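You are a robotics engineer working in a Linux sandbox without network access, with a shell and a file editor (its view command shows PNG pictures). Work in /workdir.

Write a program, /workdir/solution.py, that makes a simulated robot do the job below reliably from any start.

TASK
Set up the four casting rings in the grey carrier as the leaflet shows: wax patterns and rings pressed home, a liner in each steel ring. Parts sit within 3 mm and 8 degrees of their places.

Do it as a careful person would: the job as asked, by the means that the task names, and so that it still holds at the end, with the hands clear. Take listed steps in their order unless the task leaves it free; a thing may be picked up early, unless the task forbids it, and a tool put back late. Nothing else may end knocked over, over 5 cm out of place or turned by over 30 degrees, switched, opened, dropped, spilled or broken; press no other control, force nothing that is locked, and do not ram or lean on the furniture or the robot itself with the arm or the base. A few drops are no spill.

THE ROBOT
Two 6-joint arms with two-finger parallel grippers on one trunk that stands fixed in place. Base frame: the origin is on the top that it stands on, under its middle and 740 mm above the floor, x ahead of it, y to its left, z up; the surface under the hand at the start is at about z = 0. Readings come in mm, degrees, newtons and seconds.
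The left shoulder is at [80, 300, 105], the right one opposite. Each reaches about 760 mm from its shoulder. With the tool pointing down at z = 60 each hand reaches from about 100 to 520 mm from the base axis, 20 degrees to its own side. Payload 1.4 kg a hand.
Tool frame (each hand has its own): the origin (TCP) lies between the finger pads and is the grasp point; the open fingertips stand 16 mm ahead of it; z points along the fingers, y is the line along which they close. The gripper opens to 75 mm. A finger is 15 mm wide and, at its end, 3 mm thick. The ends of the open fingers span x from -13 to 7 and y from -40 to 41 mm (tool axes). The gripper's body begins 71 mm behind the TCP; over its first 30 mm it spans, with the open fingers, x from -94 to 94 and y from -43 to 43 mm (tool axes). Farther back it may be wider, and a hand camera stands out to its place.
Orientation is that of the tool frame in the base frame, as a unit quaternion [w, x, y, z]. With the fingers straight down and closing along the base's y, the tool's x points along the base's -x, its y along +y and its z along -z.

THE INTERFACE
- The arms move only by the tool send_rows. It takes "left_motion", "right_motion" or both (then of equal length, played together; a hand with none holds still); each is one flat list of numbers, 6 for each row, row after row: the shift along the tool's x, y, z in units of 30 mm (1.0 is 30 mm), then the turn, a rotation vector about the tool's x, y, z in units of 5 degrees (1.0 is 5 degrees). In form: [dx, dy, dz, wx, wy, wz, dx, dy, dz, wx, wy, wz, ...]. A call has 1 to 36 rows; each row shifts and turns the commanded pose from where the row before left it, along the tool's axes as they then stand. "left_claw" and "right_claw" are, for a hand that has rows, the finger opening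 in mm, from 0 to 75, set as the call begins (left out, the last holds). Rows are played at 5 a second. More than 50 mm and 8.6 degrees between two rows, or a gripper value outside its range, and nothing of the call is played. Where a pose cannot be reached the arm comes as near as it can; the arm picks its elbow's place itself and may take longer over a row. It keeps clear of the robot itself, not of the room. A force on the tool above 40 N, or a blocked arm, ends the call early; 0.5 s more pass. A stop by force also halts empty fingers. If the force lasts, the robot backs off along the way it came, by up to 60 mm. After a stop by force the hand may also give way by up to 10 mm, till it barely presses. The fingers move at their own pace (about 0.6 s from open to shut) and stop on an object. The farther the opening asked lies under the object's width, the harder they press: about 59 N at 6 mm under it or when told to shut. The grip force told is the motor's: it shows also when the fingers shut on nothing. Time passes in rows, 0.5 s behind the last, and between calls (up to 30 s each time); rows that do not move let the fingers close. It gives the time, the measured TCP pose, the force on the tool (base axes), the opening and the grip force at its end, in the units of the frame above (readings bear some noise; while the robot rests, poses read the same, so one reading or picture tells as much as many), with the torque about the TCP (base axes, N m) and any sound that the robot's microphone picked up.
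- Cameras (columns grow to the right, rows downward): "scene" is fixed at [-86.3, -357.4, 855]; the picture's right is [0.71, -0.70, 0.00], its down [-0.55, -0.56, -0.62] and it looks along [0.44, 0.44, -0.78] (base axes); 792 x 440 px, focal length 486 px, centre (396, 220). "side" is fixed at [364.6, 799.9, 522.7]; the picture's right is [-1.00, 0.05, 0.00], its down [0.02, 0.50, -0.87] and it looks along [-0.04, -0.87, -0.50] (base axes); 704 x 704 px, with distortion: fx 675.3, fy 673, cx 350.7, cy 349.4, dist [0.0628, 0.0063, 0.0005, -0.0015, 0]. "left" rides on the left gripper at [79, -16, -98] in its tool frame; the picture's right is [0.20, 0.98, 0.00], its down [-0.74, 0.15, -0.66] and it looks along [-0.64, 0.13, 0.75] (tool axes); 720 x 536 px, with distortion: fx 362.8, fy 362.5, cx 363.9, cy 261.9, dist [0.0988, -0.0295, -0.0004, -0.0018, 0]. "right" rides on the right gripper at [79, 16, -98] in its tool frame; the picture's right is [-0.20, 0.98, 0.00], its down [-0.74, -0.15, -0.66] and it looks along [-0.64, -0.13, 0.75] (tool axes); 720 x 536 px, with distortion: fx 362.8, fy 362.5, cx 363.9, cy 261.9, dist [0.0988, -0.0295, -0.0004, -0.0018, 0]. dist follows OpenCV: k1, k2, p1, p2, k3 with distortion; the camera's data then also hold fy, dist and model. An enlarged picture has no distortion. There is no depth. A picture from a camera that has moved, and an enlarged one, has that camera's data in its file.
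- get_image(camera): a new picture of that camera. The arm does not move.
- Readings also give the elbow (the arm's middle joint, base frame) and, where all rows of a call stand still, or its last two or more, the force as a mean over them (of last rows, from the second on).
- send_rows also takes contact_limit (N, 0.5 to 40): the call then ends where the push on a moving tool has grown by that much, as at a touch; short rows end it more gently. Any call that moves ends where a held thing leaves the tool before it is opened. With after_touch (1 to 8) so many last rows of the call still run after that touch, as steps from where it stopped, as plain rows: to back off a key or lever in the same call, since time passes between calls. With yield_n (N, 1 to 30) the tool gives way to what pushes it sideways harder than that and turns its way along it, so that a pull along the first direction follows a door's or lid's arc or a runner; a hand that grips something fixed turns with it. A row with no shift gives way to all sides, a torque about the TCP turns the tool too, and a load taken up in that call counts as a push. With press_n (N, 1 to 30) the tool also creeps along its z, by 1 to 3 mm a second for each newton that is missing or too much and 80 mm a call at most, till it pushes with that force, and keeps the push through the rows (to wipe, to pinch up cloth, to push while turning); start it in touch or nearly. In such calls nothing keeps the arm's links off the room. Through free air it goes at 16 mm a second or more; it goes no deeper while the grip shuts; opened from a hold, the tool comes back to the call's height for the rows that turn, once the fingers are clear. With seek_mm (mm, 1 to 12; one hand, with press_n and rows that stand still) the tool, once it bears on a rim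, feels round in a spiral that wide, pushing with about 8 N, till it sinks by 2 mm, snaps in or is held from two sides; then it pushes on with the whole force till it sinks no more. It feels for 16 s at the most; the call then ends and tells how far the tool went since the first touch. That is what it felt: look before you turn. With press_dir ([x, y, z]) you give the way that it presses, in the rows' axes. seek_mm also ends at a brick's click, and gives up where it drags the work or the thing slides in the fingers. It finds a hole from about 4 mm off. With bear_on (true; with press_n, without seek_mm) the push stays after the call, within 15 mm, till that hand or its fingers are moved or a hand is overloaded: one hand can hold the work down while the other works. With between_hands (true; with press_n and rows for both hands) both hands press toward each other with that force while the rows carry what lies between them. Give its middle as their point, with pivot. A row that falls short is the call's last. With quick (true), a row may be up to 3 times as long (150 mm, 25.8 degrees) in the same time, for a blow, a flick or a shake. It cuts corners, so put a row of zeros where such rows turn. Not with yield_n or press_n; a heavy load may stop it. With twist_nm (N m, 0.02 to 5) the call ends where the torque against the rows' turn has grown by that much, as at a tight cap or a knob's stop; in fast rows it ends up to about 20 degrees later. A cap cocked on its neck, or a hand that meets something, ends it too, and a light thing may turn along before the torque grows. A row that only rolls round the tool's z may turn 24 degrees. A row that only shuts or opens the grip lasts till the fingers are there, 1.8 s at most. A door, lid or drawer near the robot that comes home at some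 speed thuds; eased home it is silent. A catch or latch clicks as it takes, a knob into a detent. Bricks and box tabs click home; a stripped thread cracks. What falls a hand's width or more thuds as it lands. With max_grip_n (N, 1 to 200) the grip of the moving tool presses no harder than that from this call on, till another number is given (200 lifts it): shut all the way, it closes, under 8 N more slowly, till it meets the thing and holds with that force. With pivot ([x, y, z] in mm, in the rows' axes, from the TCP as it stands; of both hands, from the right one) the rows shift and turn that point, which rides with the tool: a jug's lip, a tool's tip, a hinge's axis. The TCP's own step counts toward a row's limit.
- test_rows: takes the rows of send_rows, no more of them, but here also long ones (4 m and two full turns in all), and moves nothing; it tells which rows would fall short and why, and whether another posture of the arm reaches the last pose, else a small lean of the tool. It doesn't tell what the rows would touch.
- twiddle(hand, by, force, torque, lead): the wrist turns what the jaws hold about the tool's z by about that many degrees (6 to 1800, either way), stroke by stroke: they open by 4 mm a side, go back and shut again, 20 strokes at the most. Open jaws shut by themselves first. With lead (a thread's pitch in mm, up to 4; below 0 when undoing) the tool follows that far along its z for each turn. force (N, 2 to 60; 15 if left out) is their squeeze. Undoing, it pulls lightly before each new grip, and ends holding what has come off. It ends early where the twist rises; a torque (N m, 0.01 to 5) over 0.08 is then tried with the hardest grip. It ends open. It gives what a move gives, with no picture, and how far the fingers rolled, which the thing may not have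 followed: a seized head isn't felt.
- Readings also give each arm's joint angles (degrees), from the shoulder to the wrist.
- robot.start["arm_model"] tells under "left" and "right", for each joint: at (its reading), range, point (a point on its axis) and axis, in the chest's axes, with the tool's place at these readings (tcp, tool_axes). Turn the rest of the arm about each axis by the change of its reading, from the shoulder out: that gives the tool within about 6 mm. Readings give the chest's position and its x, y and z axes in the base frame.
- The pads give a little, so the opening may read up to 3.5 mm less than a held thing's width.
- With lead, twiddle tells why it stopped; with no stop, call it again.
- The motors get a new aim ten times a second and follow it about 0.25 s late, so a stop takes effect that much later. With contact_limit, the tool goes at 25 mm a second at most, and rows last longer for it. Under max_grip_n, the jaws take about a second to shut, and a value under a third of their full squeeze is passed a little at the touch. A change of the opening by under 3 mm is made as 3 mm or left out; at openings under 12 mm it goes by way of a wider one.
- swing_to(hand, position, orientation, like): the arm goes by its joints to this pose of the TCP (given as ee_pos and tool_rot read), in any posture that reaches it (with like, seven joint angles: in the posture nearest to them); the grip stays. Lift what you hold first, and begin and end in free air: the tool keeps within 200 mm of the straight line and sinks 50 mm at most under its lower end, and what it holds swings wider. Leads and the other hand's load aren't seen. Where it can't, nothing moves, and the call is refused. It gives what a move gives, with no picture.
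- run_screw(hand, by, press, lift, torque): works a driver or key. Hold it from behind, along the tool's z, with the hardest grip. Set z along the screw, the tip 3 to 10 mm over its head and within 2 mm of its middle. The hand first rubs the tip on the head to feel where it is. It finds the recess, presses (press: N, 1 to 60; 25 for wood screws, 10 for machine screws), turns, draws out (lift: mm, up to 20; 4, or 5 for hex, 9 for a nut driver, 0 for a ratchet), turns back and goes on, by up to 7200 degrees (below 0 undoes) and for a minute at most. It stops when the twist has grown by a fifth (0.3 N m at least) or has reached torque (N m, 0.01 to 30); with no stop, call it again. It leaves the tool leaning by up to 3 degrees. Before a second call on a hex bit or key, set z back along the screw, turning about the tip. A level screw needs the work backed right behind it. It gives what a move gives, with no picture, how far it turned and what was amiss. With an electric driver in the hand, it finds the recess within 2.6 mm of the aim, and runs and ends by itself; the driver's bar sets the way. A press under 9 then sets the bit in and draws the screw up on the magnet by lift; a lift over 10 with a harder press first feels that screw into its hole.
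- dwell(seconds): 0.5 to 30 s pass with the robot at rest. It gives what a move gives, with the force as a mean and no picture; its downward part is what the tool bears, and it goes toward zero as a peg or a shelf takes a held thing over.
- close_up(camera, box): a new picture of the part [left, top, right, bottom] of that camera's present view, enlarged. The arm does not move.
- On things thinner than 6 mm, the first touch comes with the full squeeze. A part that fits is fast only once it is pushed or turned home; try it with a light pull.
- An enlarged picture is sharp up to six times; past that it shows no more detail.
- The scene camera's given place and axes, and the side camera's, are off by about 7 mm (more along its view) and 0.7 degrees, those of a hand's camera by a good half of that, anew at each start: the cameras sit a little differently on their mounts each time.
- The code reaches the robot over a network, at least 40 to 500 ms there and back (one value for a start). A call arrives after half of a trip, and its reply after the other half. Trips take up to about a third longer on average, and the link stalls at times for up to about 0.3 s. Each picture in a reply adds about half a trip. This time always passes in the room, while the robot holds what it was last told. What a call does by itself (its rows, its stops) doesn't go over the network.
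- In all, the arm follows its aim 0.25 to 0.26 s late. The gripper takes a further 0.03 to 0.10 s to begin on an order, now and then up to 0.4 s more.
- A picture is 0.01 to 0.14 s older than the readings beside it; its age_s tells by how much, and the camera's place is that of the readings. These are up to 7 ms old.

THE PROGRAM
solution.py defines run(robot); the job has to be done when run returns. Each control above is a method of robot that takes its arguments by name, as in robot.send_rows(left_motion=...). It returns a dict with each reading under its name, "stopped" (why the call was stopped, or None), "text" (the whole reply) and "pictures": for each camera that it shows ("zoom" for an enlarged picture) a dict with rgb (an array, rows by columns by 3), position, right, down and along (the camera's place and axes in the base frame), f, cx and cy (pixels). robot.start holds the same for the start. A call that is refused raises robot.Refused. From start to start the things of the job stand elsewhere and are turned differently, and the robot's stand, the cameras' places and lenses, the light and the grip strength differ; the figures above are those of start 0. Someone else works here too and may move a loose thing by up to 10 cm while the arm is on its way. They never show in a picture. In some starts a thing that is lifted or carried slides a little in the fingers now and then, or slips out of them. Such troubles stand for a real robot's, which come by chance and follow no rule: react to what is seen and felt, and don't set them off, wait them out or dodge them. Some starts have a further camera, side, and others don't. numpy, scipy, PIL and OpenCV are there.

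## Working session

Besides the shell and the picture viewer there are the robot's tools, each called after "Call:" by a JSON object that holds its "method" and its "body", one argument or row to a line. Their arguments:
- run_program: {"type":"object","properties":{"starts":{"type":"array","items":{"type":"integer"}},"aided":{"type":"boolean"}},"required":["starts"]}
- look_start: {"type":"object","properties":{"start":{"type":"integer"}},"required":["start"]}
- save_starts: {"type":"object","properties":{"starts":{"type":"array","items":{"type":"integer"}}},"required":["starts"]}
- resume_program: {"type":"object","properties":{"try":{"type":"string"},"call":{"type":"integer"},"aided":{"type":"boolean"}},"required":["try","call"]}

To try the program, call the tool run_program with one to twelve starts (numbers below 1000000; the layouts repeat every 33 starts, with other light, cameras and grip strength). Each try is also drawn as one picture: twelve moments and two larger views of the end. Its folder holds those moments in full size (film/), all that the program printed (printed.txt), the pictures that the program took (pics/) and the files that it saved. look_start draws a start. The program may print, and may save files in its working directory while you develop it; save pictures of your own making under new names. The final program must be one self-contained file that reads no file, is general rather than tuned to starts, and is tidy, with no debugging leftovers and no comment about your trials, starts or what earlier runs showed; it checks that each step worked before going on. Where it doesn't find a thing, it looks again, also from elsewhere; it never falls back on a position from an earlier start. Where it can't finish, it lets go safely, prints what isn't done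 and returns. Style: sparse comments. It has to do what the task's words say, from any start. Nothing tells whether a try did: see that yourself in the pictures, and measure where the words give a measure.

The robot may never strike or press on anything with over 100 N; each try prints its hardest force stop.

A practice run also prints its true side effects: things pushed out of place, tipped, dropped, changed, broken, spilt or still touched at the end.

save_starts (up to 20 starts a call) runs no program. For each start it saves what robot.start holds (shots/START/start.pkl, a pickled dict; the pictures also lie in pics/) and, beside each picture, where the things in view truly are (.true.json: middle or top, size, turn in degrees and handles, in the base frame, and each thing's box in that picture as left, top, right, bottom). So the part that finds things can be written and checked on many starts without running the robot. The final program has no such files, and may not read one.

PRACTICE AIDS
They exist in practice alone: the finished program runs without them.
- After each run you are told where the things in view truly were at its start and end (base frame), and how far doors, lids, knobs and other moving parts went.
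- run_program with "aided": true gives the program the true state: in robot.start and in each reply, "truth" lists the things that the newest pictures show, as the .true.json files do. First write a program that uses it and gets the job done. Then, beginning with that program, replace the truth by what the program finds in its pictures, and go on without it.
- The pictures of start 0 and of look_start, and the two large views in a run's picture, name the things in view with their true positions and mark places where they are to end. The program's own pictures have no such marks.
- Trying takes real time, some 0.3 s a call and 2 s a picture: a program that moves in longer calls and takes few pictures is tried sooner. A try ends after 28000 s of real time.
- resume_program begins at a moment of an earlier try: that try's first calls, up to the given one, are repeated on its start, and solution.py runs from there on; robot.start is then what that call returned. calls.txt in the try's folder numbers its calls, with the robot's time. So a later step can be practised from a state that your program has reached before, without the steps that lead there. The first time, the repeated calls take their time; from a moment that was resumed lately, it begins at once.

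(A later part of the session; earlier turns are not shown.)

```bash
cd /workdir; cat src/a_geometry.py src/b_arm.py
```

```text
"""Sets up the four casting rings in the grey carrier. Lengths are in mm, angles in radians."""
import itertools

import cv2
import numpy as np
from scipy import ndimage
from scipy.optimize import least_squares
from scipy.spatial.transform import Rotation

DEG = np.pi / 180
X, Y, Z = 0, 1, 2
UP = np.array([0., 0., 1.])
rng = np.random.default_rng(0)
inv = np.linalg.inv


class Setback(Exception):
    """A step did not work and may be tried again."""


# ---------------------------------------------------------------- geometry

def shift(x=0., y=0., z=0.):
    x, y, z = np.broadcast_arrays(x, y, z)
    T = np.tile(np.eye(4), x.shape + (1, 1))
    T[..., 0, 3], T[..., 1, 3], T[..., 2, 3] = x, y, z
    return T


def turn(axis, angle):
    T = np.tile(np.eye(4), np.shape(angle) + (1, 1))
    i, j = (axis + 1) % 3, (axis + 2) % 3
    T[..., i, i] = T[..., j, j] = np.cos(angle)
    T[..., j, i] = np.sin(angle)
    T[..., i, j] = -T[..., j, i]
    return T


def twist(v):
    """The pose for a shift and a rotation vector."""
    T = shift(*v[..., :3].T)
    T[..., :3, :3] = Rotation.from_rotvec(v[..., 3:]).as_matrix()
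    return T


def nudged(T, x, pivot):
    """A pose shifted and turned in the frame of a pivot."""
    return pivot @ twist(x) @ inv(pivot) @ T


def untwist(T):
    return np.concatenate([T[..., :3, 3], Rotation.from_matrix(T[..., :3, :3]).as_rotvec()], -1)


def apply(T, points):
    points = np.asarray(points, float)
    origin = T[..., :3, 3] if points.ndim == 1 else T[..., None, :3, 3]
    return points @ np.swapaxes(T[..., :3, :3], -1, -2) + origin


def length(v):
    return np.linalg.norm(v, axis=-1)


def unit(v):
    return v / (length(v)[..., None] + 1e-12)


def lean(T):
    """The angle between a pose's z axis and the vertical."""
    return np.arccos(np.clip(T[..., 2, 2], -1, 1))


def grid(*axes):
    return np.stack(np.meshgrid(*axes, indexing='ij'), -1).reshape(-1, len(axes))


def spokes(count):
    """Directions all round the z axis, and the tangents there."""
    return np.moveaxis(turn(Z, np.arange(count) * 2 * np.pi / count)[:, :3, :2], -1, 0)


def segment_distance(points, a, b):
    a, d = np.asarray(a, float), np.subtract(b, a)
    t = np.clip(((points - a) * d).sum(-1) / (d * d).sum(-1), 0, 1)
    return length(points - a - t[..., None] * d)


# ---------------------------------------------------------------- kinematics

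LINKS = [((0, 0, 0), Z), ((20, 0, 0), Y), ((0, 0, 264), Y), ((245, 0, 60), Y), ((0, 0, -74), X), ((0, 0, 0), Z)]
DOWN = np.diag([-1., 1., -1., 1.])
FLANGE = DOWN @ shift(44, 0, 166.25)
MASSES = [(1, (0, 0, 132), 1.2), (2, (122, 0, 30), 1.), (3, (30, 0, -44), .5), (4, (0, 0, 0), .4), (6, (-40, 0, -95), .7)]


def frames(q):
    """The frames after each joint, then the tool's, seen from the shoulder."""
    T, out = np.eye(4), []
    for j, (offset, axis) in enumerate(LINKS):
        T = T @ shift(*offset) @ turn(axis, q[..., j])
        out.append(T)
    return out + [T @ FLANGE]


def solve(T):
    """Joint angles for tool poses seen from the shoulder; NaN where out of reach."""
    wrist = T @ inv(FLANGE)
    x, y, z = np.moveaxis(wrist[..., :3, 3], -1, 0)
    heading = np.arctan2(y, x)
    M = turn(Z, -heading) @ wrist
    pitch = np.arctan2(M[..., 0, 2], M[..., 2, 2])
    r, z = np.hypot(x, y) - 20 + 74 * np.sin(pitch), z + 74 * np.cos(pitch)
    upper, fore = 264., np.hypot(245., 60.)
    cosine = (r * r + z * z - upper ** 2 - fore ** 2) / (2 * upper * fore)
    bend = np.arccos(np.where(abs(cosine) < 1, cosine, np.nan))
    shoulder = np.arctan2(r, z) - np.arctan2(fore * np.sin(bend), upper + fore * cosine)
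    elbow = bend - np.arctan2(245., 60.)
    return np.stack([heading, shoulder, elbow, pitch - shoulder - elbow, -np.arcsin(np.clip(M[..., 1, 2], -1, 1)),
                     np.arctan2(M[..., 1, 0], M[..., 1, 1])], -1)


def jacobian(q, point=(0, 0, 0)):
    F = frames(q)
    axes = np.array([F[j][:3, axis] for j, (_, axis) in enumerate(LINKS)])
    levers = apply(F[6], point) - np.array([f[:3, 3] for f in F[:6]])
    return np.vstack([np.cross(axes, levers).T, axes.T])


def gravity(q):
    """The torque of the arm's weight on each joint, in N m."""
    F = frames(q)
    torque = np.zeros(np.shape(q))
    for k, centre, mass in MASSES:
        for j, (_, axis) in enumerate(LINKS[:k + 1]):
            moment = np.cross(apply(F[k], centre) - F[j][..., :3, 3], UP * -.00981 * mass)
            torque[..., j] += (moment * F[j][..., :3, axis]).sum(-1)
    return torque


def tool_pose(point, yaw, tilt, roll=0.):
    """Fingers down at a point; a positive tilt points them toward the camera's side."""
    return shift(*np.moveaxis(np.asarray(point, float), -1, 0)) @ turn(Z, yaw) @ DOWN @ turn(Y, tilt) @ turn(X, roll)


# The robot's shape as balls: (x, z, radius) for a finger, (x, y, z, radius) otherwise.
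FINGER = np.array([(5, 14, 2), (1, 14, 2), (-3, 14, 2), (4, 7, 3), (-2, 7, 3), (-8, 7, 3), (3, -1, 4), (-6, -1, 4),
                   (-14, -1, 4), (2, -11, 5), (-10, -11, 5), (-21, -11, 5), (0, -23, 7), (-15, -23, 7), (-29, -23, 7),
                   (-2, -37, 9), (-21, -37, 9), (-40, -38, 9), (-3, -54, 11), (-28, -54, 11), (-52, -50, 11),
                   (-68, -57, 11), (-85, -62, 11), (-3, -68, 11), (-28, -68, 11), (-55, -68, 11)], float)
BODY = np.array([(x, y, -76, 16) for x in (-82, -57, -32, -7) for y in (-27, 0, 27)] + [(-80, 0, -98, 18)]
                + [(-44, 0, z, 32) for z in (-100, -125, -150, -175)], float)
BRACKET = np.array([(x, -.14 * (x + 44), .14 * x - 121, 8) for x in range(-5, 71, 15)] + [(86, -18, -107, 18)], float)
LIMBS = {3: np.array([(50, 0, -74, 38), (72, 0, -74, 36), (35, 0, -29, 34), (0, 0, 0, 42)], float),
         2: np.array([(245 * t, 0, 60 * t, 46) for t in (.8, .6, .4, .2, 0)]),
         1: np.array([(0, 0, 264 * t, 42) for t in (.8, .6, .4, .2, 0)])}


FINGER_FILLING = np.array([(x, 16 - back, r) for back in 11 * 1.14 ** np.arange(14) - 10 for r in [1.4 + .14 * back]
                           for x in np.linspace(7 - r, r - 5 - .82 * back, 7)])


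def finger_balls(finger, width):
    x, z, r = np.repeat(finger, 2, 0).T
    return np.c_[x, (width / 2 + .8 * r) * np.tile([-1, 1], len(finger)), z, r]


def hand_balls(side, width):
    return np.vstack([finger_balls(FINGER, width), BODY, BRACKET * [1, side, 1, 1]])


def place_balls(T, balls):
    centres = apply(T, balls[:, :3])
    return np.concatenate([centres, np.broadcast_to(balls[:, 3:], centres.shape[:-1] + (1,))], -1)


# ---------------------------------------------------------------- one arm

STIFFNESS = np.array([80, 80, 80, 10, 10, 10.])
FRICTION = np.array([.42, .7, .9, 1.2, 1.1, 1.]) * DEG
JITTER = np.array([.12, .18, .18, .2, .2, .2]) * DEG
# What is calibrated: the arm's mount, the camera's mount, joint offsets, joint flex and backlash.
ERROR_MEAN = np.r_[np.zeros(18), np.array([0, .03, .03, .45, .6, .5, -.17, -.07, -.03, -.06, -.12, -.07]) * DEG]
ERROR_SPREAD = np.r_[10, 5, 4, np.array([.7, 1, .7]) * DEG, 3, 3, 3, [.4 * DEG] * 3, [3 * DEG] * 6,
                     np.array([.01, .08, .08, .25, .25, .25] + [.07] * 6) * DEG]


class Arm:
    def __init__(self, robot, name):
        self.robot, self.name, self.side = robot, name, 1 if name == 'left' else -1
        self.shoulder = shift(60, 300 * self.side, 105)
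        self.mount = shift(78.6, -16.3 * self.side, -98) @ turn(Z, -(90 + 11.7 * self.side) * DEG) \
            @ turn(X, 41.06 * DEG) @ turn(Z, np.pi)
        self.low, self.high = np.array([[-145, -88, -88, -178, -88, -118], [145, 118, 85, -2, 88, 118]]) * DEG
        self.lens = robot.start['pictures'][name]
        self.errors, self.cast = ERROR_MEAN.copy(), np.zeros(2, np.float32)
        self.lag_precision = np.tile(np.diag([1 / .3, 1 / .1, 1 / .4, 1 / .1]) ** 2, (6, 1, 1))
        self.lag_evidence = np.array([self.lag_precision[j] @ [FRICTION[j], .05 * DEG, 0, 0] for j in range(6)])
        self.held, self.in_hand, self.taken_at, self.fingertip = None, None, None, None
        self.snaps, self.shyness, self.anchor, self.partner = 0, 0, None, None
        self.read(robot.start)
        self.aim = self.q.copy()

    def hear(self, reply):
        """Takes in the reply to a move. The resting arm creeps meanwhile."""
        self.snaps += 'heard: snap' in reply['text']
        for arm in (self, self.partner):
            arm.read(reply)

    def read(self, reply):
        a, s = reply[self.name + '_joint angles'], self.side
        q = np.array([-s * a[0], a[1], a[3] - 90, a[4] - 90, s * (a[5] - 90), s * a[6]]) * DEG
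        J = jacobian(q)[:3] / .13
        miss = (reply[self.name + '_ee_pos'] - self.nominal(q)[:3, 3]) / .13
        self.q = q + np.linalg.solve(J.T @ J + np.eye(6) / (.035 * DEG) ** 2, J.T @ miss)
        self.width = reply[self.name + '_width']

    def nominal(self, q):
        return self.shoulder @ frames(q)[6]

    def bent(self, q, strain=0., errors=None):
        """True joint angles for motor angles q; strain is the aim's lead over them."""
        e = self.errors if errors is None else errors
        return q + e[12:18] + e[18:24] * gravity(q) + e[24:30] * np.tanh(4 * strain / DEG)

    def base(self, errors=None):
        return self.shoulder @ twist((self.errors if errors is None else errors)[:6])

    def lens_pose(self, errors=None):
        return self.mount @ twist((self.errors if errors is None else errors)[6:12])

    def tool_at(self, q, strain=0., errors=None):
        return self.base(errors) @ frames(self.bent(q, strain, errors))[6]

    @property
    def tool(self):
        return self.tool_at(self.q, self.aim - self.q)

    def joints_for(self, T):
        true = solve(inv(self.base()) @ T)
        return 2 * true - self.bent(true)

    def slack(self, q):
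        """The distance to the nearest joint limit."""
        return np.nan_to_num(np.minimum(q - self.low, self.high - q).min(-1), nan=-1)

    def balls(self, q, width, load=True):
        """The balls of the hand with its load, then of the wrist, the forearm and the upper arm."""
        F, base, hand = frames(self.bent(q)), self.base(), hand_balls(self.side, width)
        if load and self.held:
            hand = np.vstack([hand, place_balls(self.in_hand, self.held.shape.balls)])
        return np.concatenate([place_balls(base @ F[k], b) for k, b in [(6, hand), *LIMBS.items()]], -2)

    def body_gap(self, q, balls):
        """The distance from the arm's balls to the zones that the controller keeps around the trunk and the arms' roots."""
        p, r = balls[..., :3], balls[..., 3]
        shoulder, elbow = ((self.base() @ f)[..., None, :3, 3] for f in frames(self.bent(q))[1:3])
        near, far = (segment_distance(p, (60, y, 0), (60, y, 90)) - 75 for y in (300 * self.side, -300 * self.side))
        own = np.minimum(near, segment_distance(p, shoulder, elbow) - 58)
        trunk = np.minimum.reduce([far, segment_distance(p, (0, 0, 0), (-200, 0, 700)) - 45,
                                   segment_distance(p, (0, 0, 0), (0, 0, 60)) - 68])
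        return np.minimum((own - r)[..., :-10].min(-1), (trunk - r)[..., :-3].min(-1)) - self.shyness

    def lag_terms(self, q, way):
        load = gravity(q)
        return np.stack([way, way * abs(load), np.ones(6), load], -1)

    def lead(self, q, way):
        """How far the aim must lie beyond q to overcome friction and sag."""
        weights = np.linalg.solve(self.lag_precision, self.lag_evidence[..., None])[..., 0]
        return (self.lag_terms(q, way) * weights).sum(-1)

    def learn_lag(self, way):
        terms = self.lag_terms(self.q, way) * abs(way)[:, None] / .2
        self.lag_precision += terms[:, :, None] * terms[:, None, :]
        self.lag_evidence += terms * (self.aim - self.q)[:, None] / .2

    def play(self, aims, hold=1, width=None, test=False, **options):
        """Sends joint aims as rows, split so that no row is too long."""
        path = [self.aim]
        for aim in list(aims) + [aims[-1]] * hold:
            aim = np.clip(aim, self.low + .2 * DEG, self.high - .2 * DEG)
            for count in itertools.count(1):
                q = np.linspace(path[-1], aim, count + 1)
                steps = self.steps(q)
                if length(steps[:, :3]).max() < 45 and length(steps[:, 3:]).max() < 8.2 * DEG:
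                    break
            path += list(q[1:])
        if width is not None:
            options[self.name + '_claw'] = float(width)
        for i in range(0, len(path) - 1, 36):
            q = np.array(path[i:i + 37])
            rows = {self.name + '_motion': (self.steps(q) / np.repeat([30, 5 * DEG], 3)).ravel().tolist()}
            if test and 'fall short' in self.robot.test_rows(**rows)['text']:
                note('refused', self.robot.last['text'][:200], q[0] / DEG, q[-1] / DEG)
                self.shyness += 12
                raise Setback('the arm cannot go there')
            reply = self.robot.send_rows(**rows, **options)
            self.hear(reply)
            self.aim = q[-1]
            if reply['stopped'] or 'out of reach' in reply['text']:
                note('short', [l for l in reply['text'].split('\n') if not l.startswith(('left_', 'right_', 'chest', 'clock'))], self.q / DEG, self.aim / DEG)
                self.recover()
                raise Setback(reply['stopped'] or 'the arm fell short')
            if self.held and self.width < 3:
                raise Setback('it slipped from the fingers')

    def steps(self, q):
        T = self.nominal(q)
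        return untwist(inv(T[:-1]) @ T[1:])

    def swing(self, q):
        """Sets the commanded pose absolutely."""
        T = self.nominal(q)
        self.hear(self.robot.swing_to(hand=self.name, position=T[:3, 3].tolist(),
                                      orientation=np.roll(Rotation.from_matrix(T[:3, :3]).as_quat(), 1).tolist()))
        self.aim = q.copy()

    def recover(self):
        """After a stop the commanded pose is unknown: rises into free air and sets it anew."""
        T = self.nominal(self.q)
        count = int(np.clip((120 - T[2, 3]) / 10, 1, 7))
        row = np.r_[T[2, :3] / 3, 0, 0, 0]
        self.hear(self.robot.send_rows(**{self.name + '_motion': np.tile(row, count).tolist()}))
        try:
            self.swing(np.clip(self.q, self.low + DEG, self.high - DEG))
        except self.robot.Refused:
            self.aim = self.q.copy()

    def follow(self, path, step=40., hold=1, **options):
        """Moves through joint waypoints, leading each joint by its friction."""
        aims, last, way = [], self.q, np.zeros(6)
        for q in path:
            travel = q - last
            way = np.where(abs(travel) > .1 * DEG, np.sign(travel), way)
            reach = abs(jacobian(q)[:3] @ travel).sum()
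            count = int(max(reach / step, abs(travel).max() / (step * .19 * DEG))) + 1
            lead = self.lead(q, way)
            aims += [p + lead for p in np.linspace(last, q, count + 1)[1:]] + [q + lead] * (count > 2)
            last = q
        self.play(aims, hold, test=True, **options)
        if hold:
            self.learn_lag(way * (abs(travel) > 2 * DEG))

    def glide(self, goal, step=12., **options):
        """Moves the tool to a pose along a straight line."""
        start = self.tool
        move = np.r_[goal[:3, 3] - start[:3, 3], untwist(inv(start) @ goal)[3:]]
        count = int(max(length(move[:3]) / step, length(move[3:]) / (5 * DEG))) + 1
        poses = [shift(*move[:3] * t) @ start @ twist(np.r_[0, 0, 0, move[3:] * t])
                 for t in np.linspace(0, 1, count + 1)[1:]]
        path = self.joints_for(np.array(poses))
        if self.slack(path).min() < -2 * DEG:
            raise Setback('out of reach')
        self.follow(path, **options)

    def rise(self, height):
        """Lifts the tool straight up as far as it can go, and the rest of the way with the shoulder."""
        path = self.joints_for(shift(z=np.linspace(0, height, int(height / 12) + 2)[1:]) @ self.tool)
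        within = np.logical_and.accumulate(self.slack(path) > min(0, self.slack(self.q) - DEG))
        path = list(path[within])
        if not within.all():
            q = path[-1] if path else self.q
            path.append(q + height * (1 - within.mean()) / jacobian(q)[2, 1] * np.eye(6)[1])
        self.follow(path)

    def grip(self, width, force=None):
        options = {} if force is None else {'max_grip_n': float(force)}
        self.play([self.aim], hold=0, width=width, **options)

    def step_joints(self, change):
        """Moves only the joints with a change; friction keeps the others where they are."""
        way = np.sign(change)
        strain, lead = self.aim - self.q, self.lead(self.q, way)
        lead = np.where(way * (strain - lead) > 0, strain, lead)
        self.play([np.where(way != 0, self.q + change + lead, self.aim)], hold=2)

    def settle(self, point, goal, weights, tolerance, attitude, tries=8):
        """Brings a point of the tool to a goal. Each joint that moves adds its own jitter, so few are used."""
        for attempt in range(tries + 1):
            T = self.tool
            miss = weights @ (goal - apply(T, point))
            if length(miss) < tolerance or attempt == tries:
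                return length(miss) < tolerance
            twist_weights = np.array([.25, .25, .1]) / DEG
            miss = np.r_[miss, twist_weights * untwist(attitude @ inv(T))[3:]]
            J = jacobian(self.bent(self.q), point)
            J = np.vstack([weights @ J[:3], twist_weights[:, None] * J[3:]])
            options = []
            for used in itertools.product((0, 1), repeat=6):
                change = np.linalg.lstsq(J * used, miss, rcond=1e-6)[0] * used
                if any(used) and self.slack(self.q + change) > min(1.5 * DEG, self.slack(self.q) - .1 * DEG):
                    cost = ((J @ change - miss) ** 2).sum() + ((J * used * JITTER) ** 2).sum()
                    options.append((cost, tuple(change)))
            if not options:
                return False
            self.step_joints(np.array(min(options)[1]))

    def lower(self, point, height):
        """Lowers a point of the tool with the shoulder alone, which is the steadiest way. Gives how far it stays above."""
        for attempt in range(3):
            above = apply(self.tool, point)[2] - height
            if above < .7:
                break
            change = -min(above, 12 if attempt == 0 else 3) / jacobian(self.bent(self.q), point)[2, 1]
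            self.step_joints(change * np.eye(6)[1])
        return apply(self.tool, point)[2] - height

    def hover(self, goal, point, height):
        """The pose from which lowering a point by this height leads to a goal."""
        q = self.joints_for(goal)
        if np.isnan(q).any():
            raise Setback('out of reach')
        return self.tool_at(q + height / jacobian(self.bent(q), point)[2, 1] * np.eye(6)[1])

    def line_up(self, goal, point, height, tolerance, tries=8):
        """Brings a point of the tool to where lowering takes it to the goal. Tells whether it is there."""
        hover = self.hover(goal, point, height)
        drift = (apply(goal, point) - apply(hover, point)) / height
        weights = np.array([[1, 0, drift[0]], [0, 1, drift[1]], [0, 0, .25 * tolerance]])
        if tries and length(untwist(inv(hover @ shift(*point)) @ self.tool @ shift(*point)) * [1, 1, 1, 120, 120, 40]) > 6:
            self.glide(hover)
        return self.settle(point, apply(hover, point), weights, tolerance, hover, tries)

    def press(self, goal, point, force):
        """Pushes straight down at a point of the tool, by aiming each joint beyond a goal as far as its spring asks."""
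        q = self.joints_for(goal)
        rest = q + self.lead(q, np.zeros(6))
        bend = -force / 1000 * jacobian(self.bent(q), point)[2] / STIFFNESS
        self.play(np.vstack([np.linspace(self.aim, rest, 4)[1:], np.linspace(rest, rest + bend, 11)[1:]]), hold=3)
        note('   force', np.array(self.robot.last[self.name + '_ft_force']), apply(self.tool, point) - apply(goal, point))
        self.play(np.linspace(self.aim, self.q + self.lead(self.q, np.zeros(6)), 5)[1:], hold=2)
```

```bash
cd /workdir; cat src/c_view.py src/d_shapes.py
```

```text
# ---------------------------------------------------------------- pictures

TABLE_CHROMA = np.array([-.23, -.09])


class View:
    """An undistorted picture from a hand camera, whole or enlarged around a point."""

    def __init__(self, arm, others, point=None, half=None):
        self.arm, self.q, self.strain, self.width = arm, arm.q.copy(), arm.aim - arm.q, arm.width
        self.others = others
        self.update()
        picture = arm.robot.close_up(camera=arm.name, box=self.box(point, half))['pictures']['zoom']
        self.rgb, self.f, self.centre = picture['rgb'], picture['f'], np.array([picture['cx'], picture['cy']])
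        self.cache = {}

    def box(self, point, half):
        lens = self.arm.lens
        size = np.array(lens['rgb'].shape[1::-1])
        if point is None:
            return [0, 0, *size.tolist()]
        p = apply(inv(self.pose), point)
        ray = p[:2] / p[2]
        r2 = min(ray @ ray, 1.5)
        middle = ray * (1 + lens['dist'][0] * r2 + lens['dist'][1] * r2 ** 2) * lens['f'] + [lens['cx'], lens['cy']]
        extent = size * np.clip(2 * half * lens['f'] / p[2] / size[1], 1 / 6, 1)
        corner = np.clip(middle - extent / 2, 0, size - extent)
        return [int(v) for v in (*corner, *(corner + extent))]

    def update(self):
        self.pose = self.arm.tool_at(self.q, self.strain) @ self.arm.lens_pose()

    @property
    def eye(self):
        return self.pose[:3, 3]

    def project(self, points):
        p = (points - self.eye) @ self.pose[:3, :3]
        return p[..., :2] / np.maximum(p[..., 2:], 1e-3) * self.f + self.centre

    def rays(self, pixels):
        xy = (np.asarray(pixels, float) - self.centre) / self.f
        return np.concatenate([xy, np.ones_like(xy[..., :1])], -1) @ self.pose[:3, :3].T

    def on_plane(self, pixels, z):
        rays = self.rays(pixels)
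        return self.eye + rays * (z - self.eye[2]) / np.minimum(rays[..., 2:], -1e-3)

    def sample(self, image, pixels):
        size = np.array(self.rgb.shape[1::-1])
        x, y = np.moveaxis(np.clip((pixels + .5) * image.shape[1] / size[0], 0,
                                   np.array(image.shape[1::-1]) - 1).astype(int), -1, 0)
        return image[y, x]

    def cached(self, key, make):
        if key not in self.cache:
            self.cache[key] = make()
        return self.cache[key]

    def robot_depth(self):
        """For each pixel, the distance from which on the robot hides things."""
        def make():
            height, width = self.rgb.shape[:2]
            rays = unit(self.rays(grid(np.arange(1.5, height, 4), np.arange(1.5, width, 4))[:, ::-1]))
            hand = np.vstack([finger_balls(np.vstack([FINGER_FILLING, FINGER[12:]]), self.width), BODY])
            hand = place_balls(self.pose @ inv(self.arm.lens_pose()), hand)
            image = hits(self.eye, rays, np.vstack([hand, self.others]) * [1, 1, 1, 1.12] + [0, 0, 0, .8])
            image = image.reshape(-1, len(np.arange(1.5, width, 4)))
            image[[0, -1]] = image[:, [0, -1]] = 0
            return image
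        return self.cached('depth', make)

    def shows(self, points):
        return self.sample(self.robot_depth(), self.project(points)) > length(points - self.eye)

    def chroma(self):
        """Log ratios of red and blue to green."""
        level = np.log(cv2.GaussianBlur(self.rgb.astype(np.float32), (0, 0), .8) + 3)
        return level[..., ::2] - level[..., 1:2]

    def colour(self, name):
        def make():
            u, v = np.moveaxis(self.chroma() - self.arm.cast, -1, 0)
            lit = self.rgb.max(-1) > 22
            table = np.hypot(u - TABLE_CHROMA[0], v - TABLE_CHROMA[1]) < .085
            return lit & {'red': (u > .42) & (v > -.4), 'yellow': (v < -.42) & (u > -.15) & (u < .45),
                          'green': (u < -.42) & (v < -.19), 'blue': (u < -.17) & (v > .2), 'table': table,
                          'grey': ~table & (np.hypot(u, v) < .3)}[name]
        return self.cached(name, make)

    def tint(self, colour, pixels):
        """How much an edge at each pixel counts for a thing of this colour, if one is given."""
        if colour is None:
            return np.ones(pixels.shape[:-1])
        return self.sample(self.cached((colour,), lambda: cv2.dilate(np.float32(self.colour(colour)), np.ones((7, 7)))),
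                           pixels) * .5 + .5

    def edges(self, blur):
        """Edge direction (as a doubled angle) and saturated strength, at a scale in pixels."""
        scale = max(1, 2 ** int(round(np.log2(blur / 1.3))))

        def make():
            small = cv2.resize(self.rgb, None, fx=1 / scale, fy=1 / scale, interpolation=cv2.INTER_AREA)
            level = np.log(cv2.GaussianBlur(small.astype(np.float32), (0, 0), 1.1) + 20)
            gy, gx = np.gradient(level, axis=(0, 1))
            xx, xy, yy = (gx * gx).sum(-1), (gx * gy).sum(-1), (gy * gy).sum(-1)
            return np.stack([xx - yy, 2 * xy], -1) / (xx + yy + .035 ** 2)[..., None]
        return self.cached(scale, make)

    def normals(self, points, tangents):
        pixels = self.project(points)
        return pixels, unit(self.project(points + .1 * tangents) - pixels)[..., ::-1] * [1, -1]

    def agreement(self, points, tangents, slack, colour=None):
        """From -1 to 1, whether an edge runs along each tangent within about slack mm."""
        pixels, n = self.normals(points, tangents)
        field = self.sample(self.edges(slack * self.f / length(points.reshape(-1, 3).mean(0) - self.eye)), pixels)
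        along = field[..., 0] * (n[..., 0] ** 2 - n[..., 1] ** 2) + field[..., 1] * 2 * n[..., 0] * n[..., 1]
        return along * self.shows(points) * self.tint(colour, pixels)

    def nearest_edges(self, pixels, normals, window):
        """Along each normal, the offset to the best edge within a window, and whether there is one."""
        blur = np.clip(window / 4, .6, 3)
        t = np.arange(-np.ceil(window + 2 * blur), np.ceil(window + 2 * blur) + .1, .5)
        image = self.cached('float', lambda: self.rgb.astype(np.float32))
        along = normals[:, ::-1] * [1, -1]
        profile = 0
        for aside in (-1.5, 0, 1.5):
            at = (pixels[:, None] + aside * along[:, None] + t[:, None] * normals[:, None]).astype(np.float32)
            profile = profile + cv2.remap(image, at, None, cv2.INTER_LINEAR, borderMode=cv2.BORDER_REPLICATE) / 3
        slope = length(ndimage.gaussian_filter1d(profile, 2 * blur, axis=1, order=1)) * 2
        slope /= profile.mean((1, 2))[:, None] + 30
        a, b, c = slope[:, :-2], slope[:, 1:-1], slope[:, 2:]
        worth = np.sqrt(b) * (b > a) * (b >= c) * (b > .018) * np.maximum(1 - (t[1:-1] / window) ** 2, 0)
        rows, k = np.arange(len(pixels)), worth.argmax(1)
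        a, b, c = a[rows, k], b[rows, k], c[rows, k]
        return t[k + 1] + .25 * (a - c) / np.minimum(a - 2 * b + c, -1e-9), worth[rows, k] > 0


def look_poses(arm, point, distances, count, tilts=(-45, 30)):
    """Random joint angles from which the camera sees a point above its fingers."""
    T = tool_pose(np.zeros(3), rng.uniform(-np.pi, np.pi, count), rng.uniform(*tilts, count) * DEG,
                  rng.uniform(-20, 20, count) * DEG)
    camera = T @ arm.lens_pose()
    ray = unit(np.c_[rng.uniform(-.5, .5, count), rng.uniform(-.45, -.25, count), np.ones(count)])
    ray = (camera[:, :3, :3] @ ray[..., None])[..., 0]
    T[:, :3, 3] = point - ray * rng.uniform(*distances, (count, 1)) - camera[:, :3, 3]
    q = arm.joints_for(T)
    return q[arm.slack(q) > 4 * DEG]


def hits(eye, rays, balls):
    """How far each ray goes before it passes through a ball."""
    along = np.float32(rays) @ np.float32(balls[:, :3] - eye).T
    least = np.sqrt(np.maximum(length(balls[:, :3] - eye) ** 2 - balls[:, 3] ** 2, 400), dtype=np.float32)
    return np.where(along > least, along, np.float32(1e6)).min(-1)


def blocked(eye, points, balls):
    return hits(eye, unit(points - eye), balls) < length(points - eye)


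# ---------------------------------------------------------------- shapes and how they are fitted to pictures

class Shape:
    """Edges and solids of a thing in its own frame, whose z axis points up once it is in place."""

    def __init__(self, circles=(), walls=(), lumps=(), lines=(), solids=(), colour=None):
        """A lump is a superellipsoid: its pose, half sizes and exponent."""
        self.circles, self.walls, self.lumps, self.lines, self.colour = circles, walls, lumps, lines, colour
        self.solids = np.array(solids, float).reshape(-1, 4)
        if len(solids):
            self.radius, self.height = self.solids[:, 1].max(), self.solids[:, 3].max()
            r = min(self.radius, self.height / 2)
            self.balls = np.array([(0, 0, z, self.radius + .25 * r) for z in (r, self.height - r)])

    def contains(self, points, grow):
        r, z = length(points[..., :2])[..., None], points[..., 2:]
        inner, outer, bottom, top = self.solids.T
        inside = ((r > inner - grow) & (r < outer + grow) & (z > bottom - grow) & (z < top + grow)).any(-1)
        for T, half, power in self.lumps:
            inside |= (abs((points - T[:3, 3]) @ T[:3, :3] / (half + grow)) ** power).sum(-1) < 1
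        return inside

    def outline(self, eye, spacing):
        """Points and tangents of the edges that can be seen from an eye."""
        points, tangents, lines = [], [], list(self.lines)
        for *centre, r in self.circles:
            out, along = spokes(max(16, int(2 * np.pi * r / spacing)))
            points.append(centre + r * out)
            tangents.append(along)
        for T, half, power in self.lumps:
            sight = unit(eye - T[:3, 3])
            across = unit(np.cross(sight, UP))
            out, along = spokes(24) @ np.array([across, np.cross(sight, across), sight])
            p = out @ T[:3, :3] * half
            p = np.sign(p) * abs(p) ** (1 / (power - 1))
            points.append(apply(T, half * p / np.linalg.norm(p, power, -1, True)))
            tangents.append(along)
        for r0, z0, r1, z1 in self.walls:
            cosine = (r0 + (r1 - r0) * (eye[2] - z0) / (z1 - z0)) / length(eye[:2])
            for s in (-1, 1) * int(abs(cosine) < 1):
                angle = np.arctan2(eye[1], eye[0]) + s * np.arccos(cosine)
                out = np.array([np.cos(angle), np.sin(angle), 0])
                lines.append((r0 * out + z0 * UP, r1 * out + z1 * UP))
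        for a, b in lines:
            span = np.subtract(b, a)
            count = max(8, int(length(span) / spacing))
            points.append(a + span * (np.arange(count)[:, None] + .5) / count)
            tangents.append(np.tile(unit(span), (count, 1)))
        points, tangents = np.vstack(points), np.vstack(tangents)
        rays = points[:, None] + unit(eye - points)[:, None] * np.arange(.5, 70, .5)[:, None]
        seen = ~self.contains(rays, -.1).any(-1)
        return points[seen], tangents[seen]


def visible_outline(view, shape, T, spacing, screens=()):
    points, tangents = shape.outline(apply(inv(T), view.eye), spacing)
    world = apply(T, points)
    seen = view.shows(world) & (world[:, 2] > -4)
    for thing in screens:
        seen[seen] = ~thing.hides(view.eye, world[seen])
    return points[seen], tangents[seen]


def fit(views, shape, start, pivot, spread, windows, spacing=2., screens=(), x=np.zeros(6)):
    """Pulls a shape's outline onto the nearest edges. Gives its pose and the share of the outline that matches."""
    spread = np.asarray(spread, float)
    for window in windows:
        T, matches, total = nudged(start, x, pivot), [], 0
        for view in views:
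            points, tangents = visible_outline(view, shape, T, spacing, screens)
            if len(points) < 8:
                continue
            reach = max(window * view.f / length(T[:3, 3] - view.eye), 1.8)
            pixels, normals = view.normals(apply(T, points), tangents @ T[:3, :3].T)
            offset, found = view.nearest_edges(pixels, normals, reach)
            matches.append((view, points[found], pixels[found] + offset[found, None] * normals[found],
                            normals[found] * 3.5 / reach))
            total += len(points)
        if sum(len(m[1]) for m in matches) < 8:
            return start, 0.
        tint = np.concatenate([view.tint(shape.colour, edges) for view, _, edges, _ in matches])

        def misses(x):
            T = nudged(start, x, pivot)
            return np.concatenate([((view.project(apply(T, points)) - edges) * normals).sum(-1)
                                   for view, points, edges, normals in matches])

        for _ in range(4):
            miss = misses(x)
            J = np.array([misses(x + step) - miss for step in np.diag(spread) * 1e-3]).T * 1e3
            weighted = J.T * .25 * tint ** 2 / (1 + miss ** 2)
            x = x - spread * np.linalg.solve(weighted @ J + np.eye(6), weighted @ miss + x / spread)
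    return nudged(start, x, pivot), (tint[abs(misses(x)) < 1.5].sum() + 4) / (total + 12)


def support(views, shape, T, slack, screens=()):
    """How strongly the pictures show a shape's outline, from 0 to 1."""
    found = [view.agreement(apply(T, points), tangents @ T[:3, :3].T, slack, shape.colour)
             for view in views for points, tangents in [visible_outline(view, shape, T, 2., screens)] if len(points)]
    return np.concatenate([np.zeros(25), *found]).mean()


def search(views, shape, T, pivot, spread, screens=(), slack=1.5, finest=.4):
    """Like fit, for a start that may be farther off than the edges lie apart. Gives a pose and a score from 0 to 1."""
    outlines = [(view, *visible_outline(view, shape, T, 2., screens)) for view in views]
    trials, spread = rng.normal(size=(1500, 6)), np.asarray(spread, float)
    for scale in (1, .6, .35):
        poses = nudged(T, trials * spread, pivot)
        scores = [view.agreement(apply(poses, points), tangents @ np.swapaxes(poses[:, :3, :3], 1, 2), slack * scale,
                                 shape.colour) for view, points, tangents in outlines if len(points)]
        scores = np.hstack([np.zeros((len(trials), 5))] + scores).mean(-1)
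        best = trials[np.argsort(.004 * (trials ** 2).sum(-1) - scores)[:15]]
        trials = np.repeat(best, 60, 0) + rng.normal(size=(900, 6)) * .3 * scale
    rival = best[length(best - best[0]).argmax()]
    fits = [fit(views, shape, T, pivot, spread, np.geomspace(window, finest, 4), 1., screens, x * spread)
            for x, window in ((np.zeros(6), 2.5), (best[0], 1.2), (rival, 1.2))]
    fits = [(pose, (share + support(views, shape, pose, .25, screens)) / 2) for pose, share in fits]
    return max(fits, key=lambda pair: pair[1] - .004 * ((untwist(inv(pivot) @ pair[0] @ inv(T) @ pivot) / spread) ** 2).sum())


def hunt(views, shape, T, pivot, spread, screens):
    """Like search, for a start that may be far off."""
    for scale, slack in ((1, 3.5), (.3, 1.5)):
        found, score = search(views, shape, T, pivot, np.multiply(spread, scale), screens, slack)
        T, pivot = found, found @ inv(T) @ pivot
    return T, score


COLOURS = ('red', 'green', 'yellow', 'blue')
POCKETS = dict(zip(COLOURS, [(-37, -35), (37, -35), (-37, 35), (37, 35)]))
DISC_RADII = dict(zip(COLOURS, (12.92, 15.92, 18.43, 20.9)))
BASE_RADII = dict(zip(COLOURS, (21.5, 24.5, 27, 29.5)))
POCKET_FLOOR = 8.4
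DISCS = Shape(circles=[(*POCKETS[c], POCKET_FLOOR, DISC_RADII[c]) for c in COLOURS])


def find_discs(view):
    """The carrier's pose by its four coloured discs, as this view alone gives it, or None."""
    blobs, clear = {}, cv2.resize(view.robot_depth(), view.rgb.shape[1::-1], interpolation=cv2.INTER_NEAREST) > 1e5
    for c in COLOURS:
        _, _, stats, centres = cv2.connectedComponentsWithStats(np.uint8(view.colour(c) & clear))
        places = view.on_plane(centres[1:], POCKET_FLOOR)
        depth = (places - view.eye) @ view.pose[:3, 2]
        area = stats[1:, 4] * (depth / view.f) ** 2 * depth / (view.eye[2] - POCKET_FLOOR)
        sized = abs(np.log(np.maximum(area, 1) / (np.pi * DISC_RADII[c] ** 2))) < .75
        blobs[c] = list(centres[1:][sized])
    model = np.array([(*POCKETS[c], POCKET_FLOOR) for c in COLOURS])
    for pixels in itertools.islice(itertools.product(*blobs.values()), 2000):
        places = view.on_plane(np.array(pixels), POCKET_FLOOR)
        a, b = (model[:, :2] @ [1, 1j]), (places - places.mean(0))[:, :2] @ [1, 1j]
        ratio = b @ a.conj() / (a @ a.conj())
        if abs(b - ratio * a).max() > 9 or abs(abs(ratio) - 1) > .25:
            continue
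        start = shift(*places.mean(0)[:2]) @ turn(Z, np.angle(ratio))
        spread = np.array([30, 30, 30, .1, .1, .1])
        x = least_squares(lambda x: np.r_[(view.project(apply(start @ twist(x * spread), model)) - pixels).ravel(), x],
                          np.zeros(6)).x
        T, share = fit([view], DISCS, start @ twist(x * spread), start, spread, (3, 2, 1.2, .6))
        if share > .8 and lean(T) < 15 * DEG:
            return T
    return None


def fingertip(arm):
    """The point of the shut fingers that stands out farthest in the arm's pictures."""
    return np.array([6.3, -.5 * arm.side, 14.7])


def find_fingertip(views):
    """The ray from the camera to the tip of the shut fingers, which stays put in all whole pictures."""
    view = views[0]
    guess = apply(inv(view.arm.mount), fingertip(view.arm))
    left, top = (guess[:2] / guess[2] * view.f + view.centre - 35).astype(int)
    patch = np.percentile([v.rgb[top:top + 70, left:left + 70, 1] for v in views], 65, 0)
    patch = cv2.resize(patch, None, fx=4, fy=4)
    blobs = ndimage.label(patch < np.percentile(patch, [4, 60]).mean())[0]
    rows, columns = np.nonzero(blobs == np.bincount(blobs[-1], minlength=2)[1:].argmax() + 1)
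    if not len(rows) or rows.min() == 0:
        return None
    pixel = np.array([columns[rows < rows.min() + 16].mean(), rows.min()]) / 4 - .375 + [left, top]
    return (pixel - view.centre) / view.f


def calibrate(arms, sightings):
    """Finds both arms' errors and the carrier's place from (view, carrier as the camera saw it) pairs."""
    guess = sightings[0][0].pose @ sightings[0][1]
    guess = shift(*guess[:2, 3]) @ turn(Z, np.arctan2(guess[1, 0], guess[0, 0]))
    groups = [[s for s in sightings if s[0].arm is arm] for arm in arms]
    size = len(ERROR_MEAN)

    def unpack(x):
        return ERROR_MEAN + x[3:].reshape(2, size) * ERROR_SPREAD, guess @ shift(*x[:2] * 10) @ turn(Z, x[2] * DEG)

    def misses(x):
        errors, carrier = unpack(x)
        out = []
        for arm, e, group in zip(arms, errors, groups):
            if group:
                q, strain, seen = (np.array(a) for a in zip(*[(v.q, v.strain, T) for v, T in group]))
                miss = untwist(inv(carrier) @ arm.tool_at(q, strain, e) @ arm.lens_pose(e) @ seen)
                far = np.maximum(length(seen[:, :3, 3]) / 250, 1)[:, None]
                out.append(miss / (np.array([.4, .4, .4, .15 * DEG, .15 * DEG, .12 * DEG]) * far ** 1.5))
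        return np.vstack(out)

    def fingertip_misses(x):
        return np.ravel([(p[:2] - p[2] * arm.fingertip) / .3 for arm, e in zip(arms, unpack(x)[0])
                         if arm.fingertip is not None for p in [apply(inv(arm.lens_pose(e)), fingertip(arm))]])

    x, weights = np.zeros(3 + 2 * size), 1.
    for softness in (30, 10, 4, 3, 3):
        x = least_squares(lambda x: np.r_[(misses(x) * weights).ravel(), fingertip_misses(x), x[3:]], x, max_nfev=4).x
        weights = 1 / np.sqrt(1 + (length(misses(x))[:, None] / softness) ** 2 / 2)
    errors, carrier = unpack(x)
    for arm, e in zip(arms, errors):
        arm.errors = e
    return carrier, length(misses(x))
```

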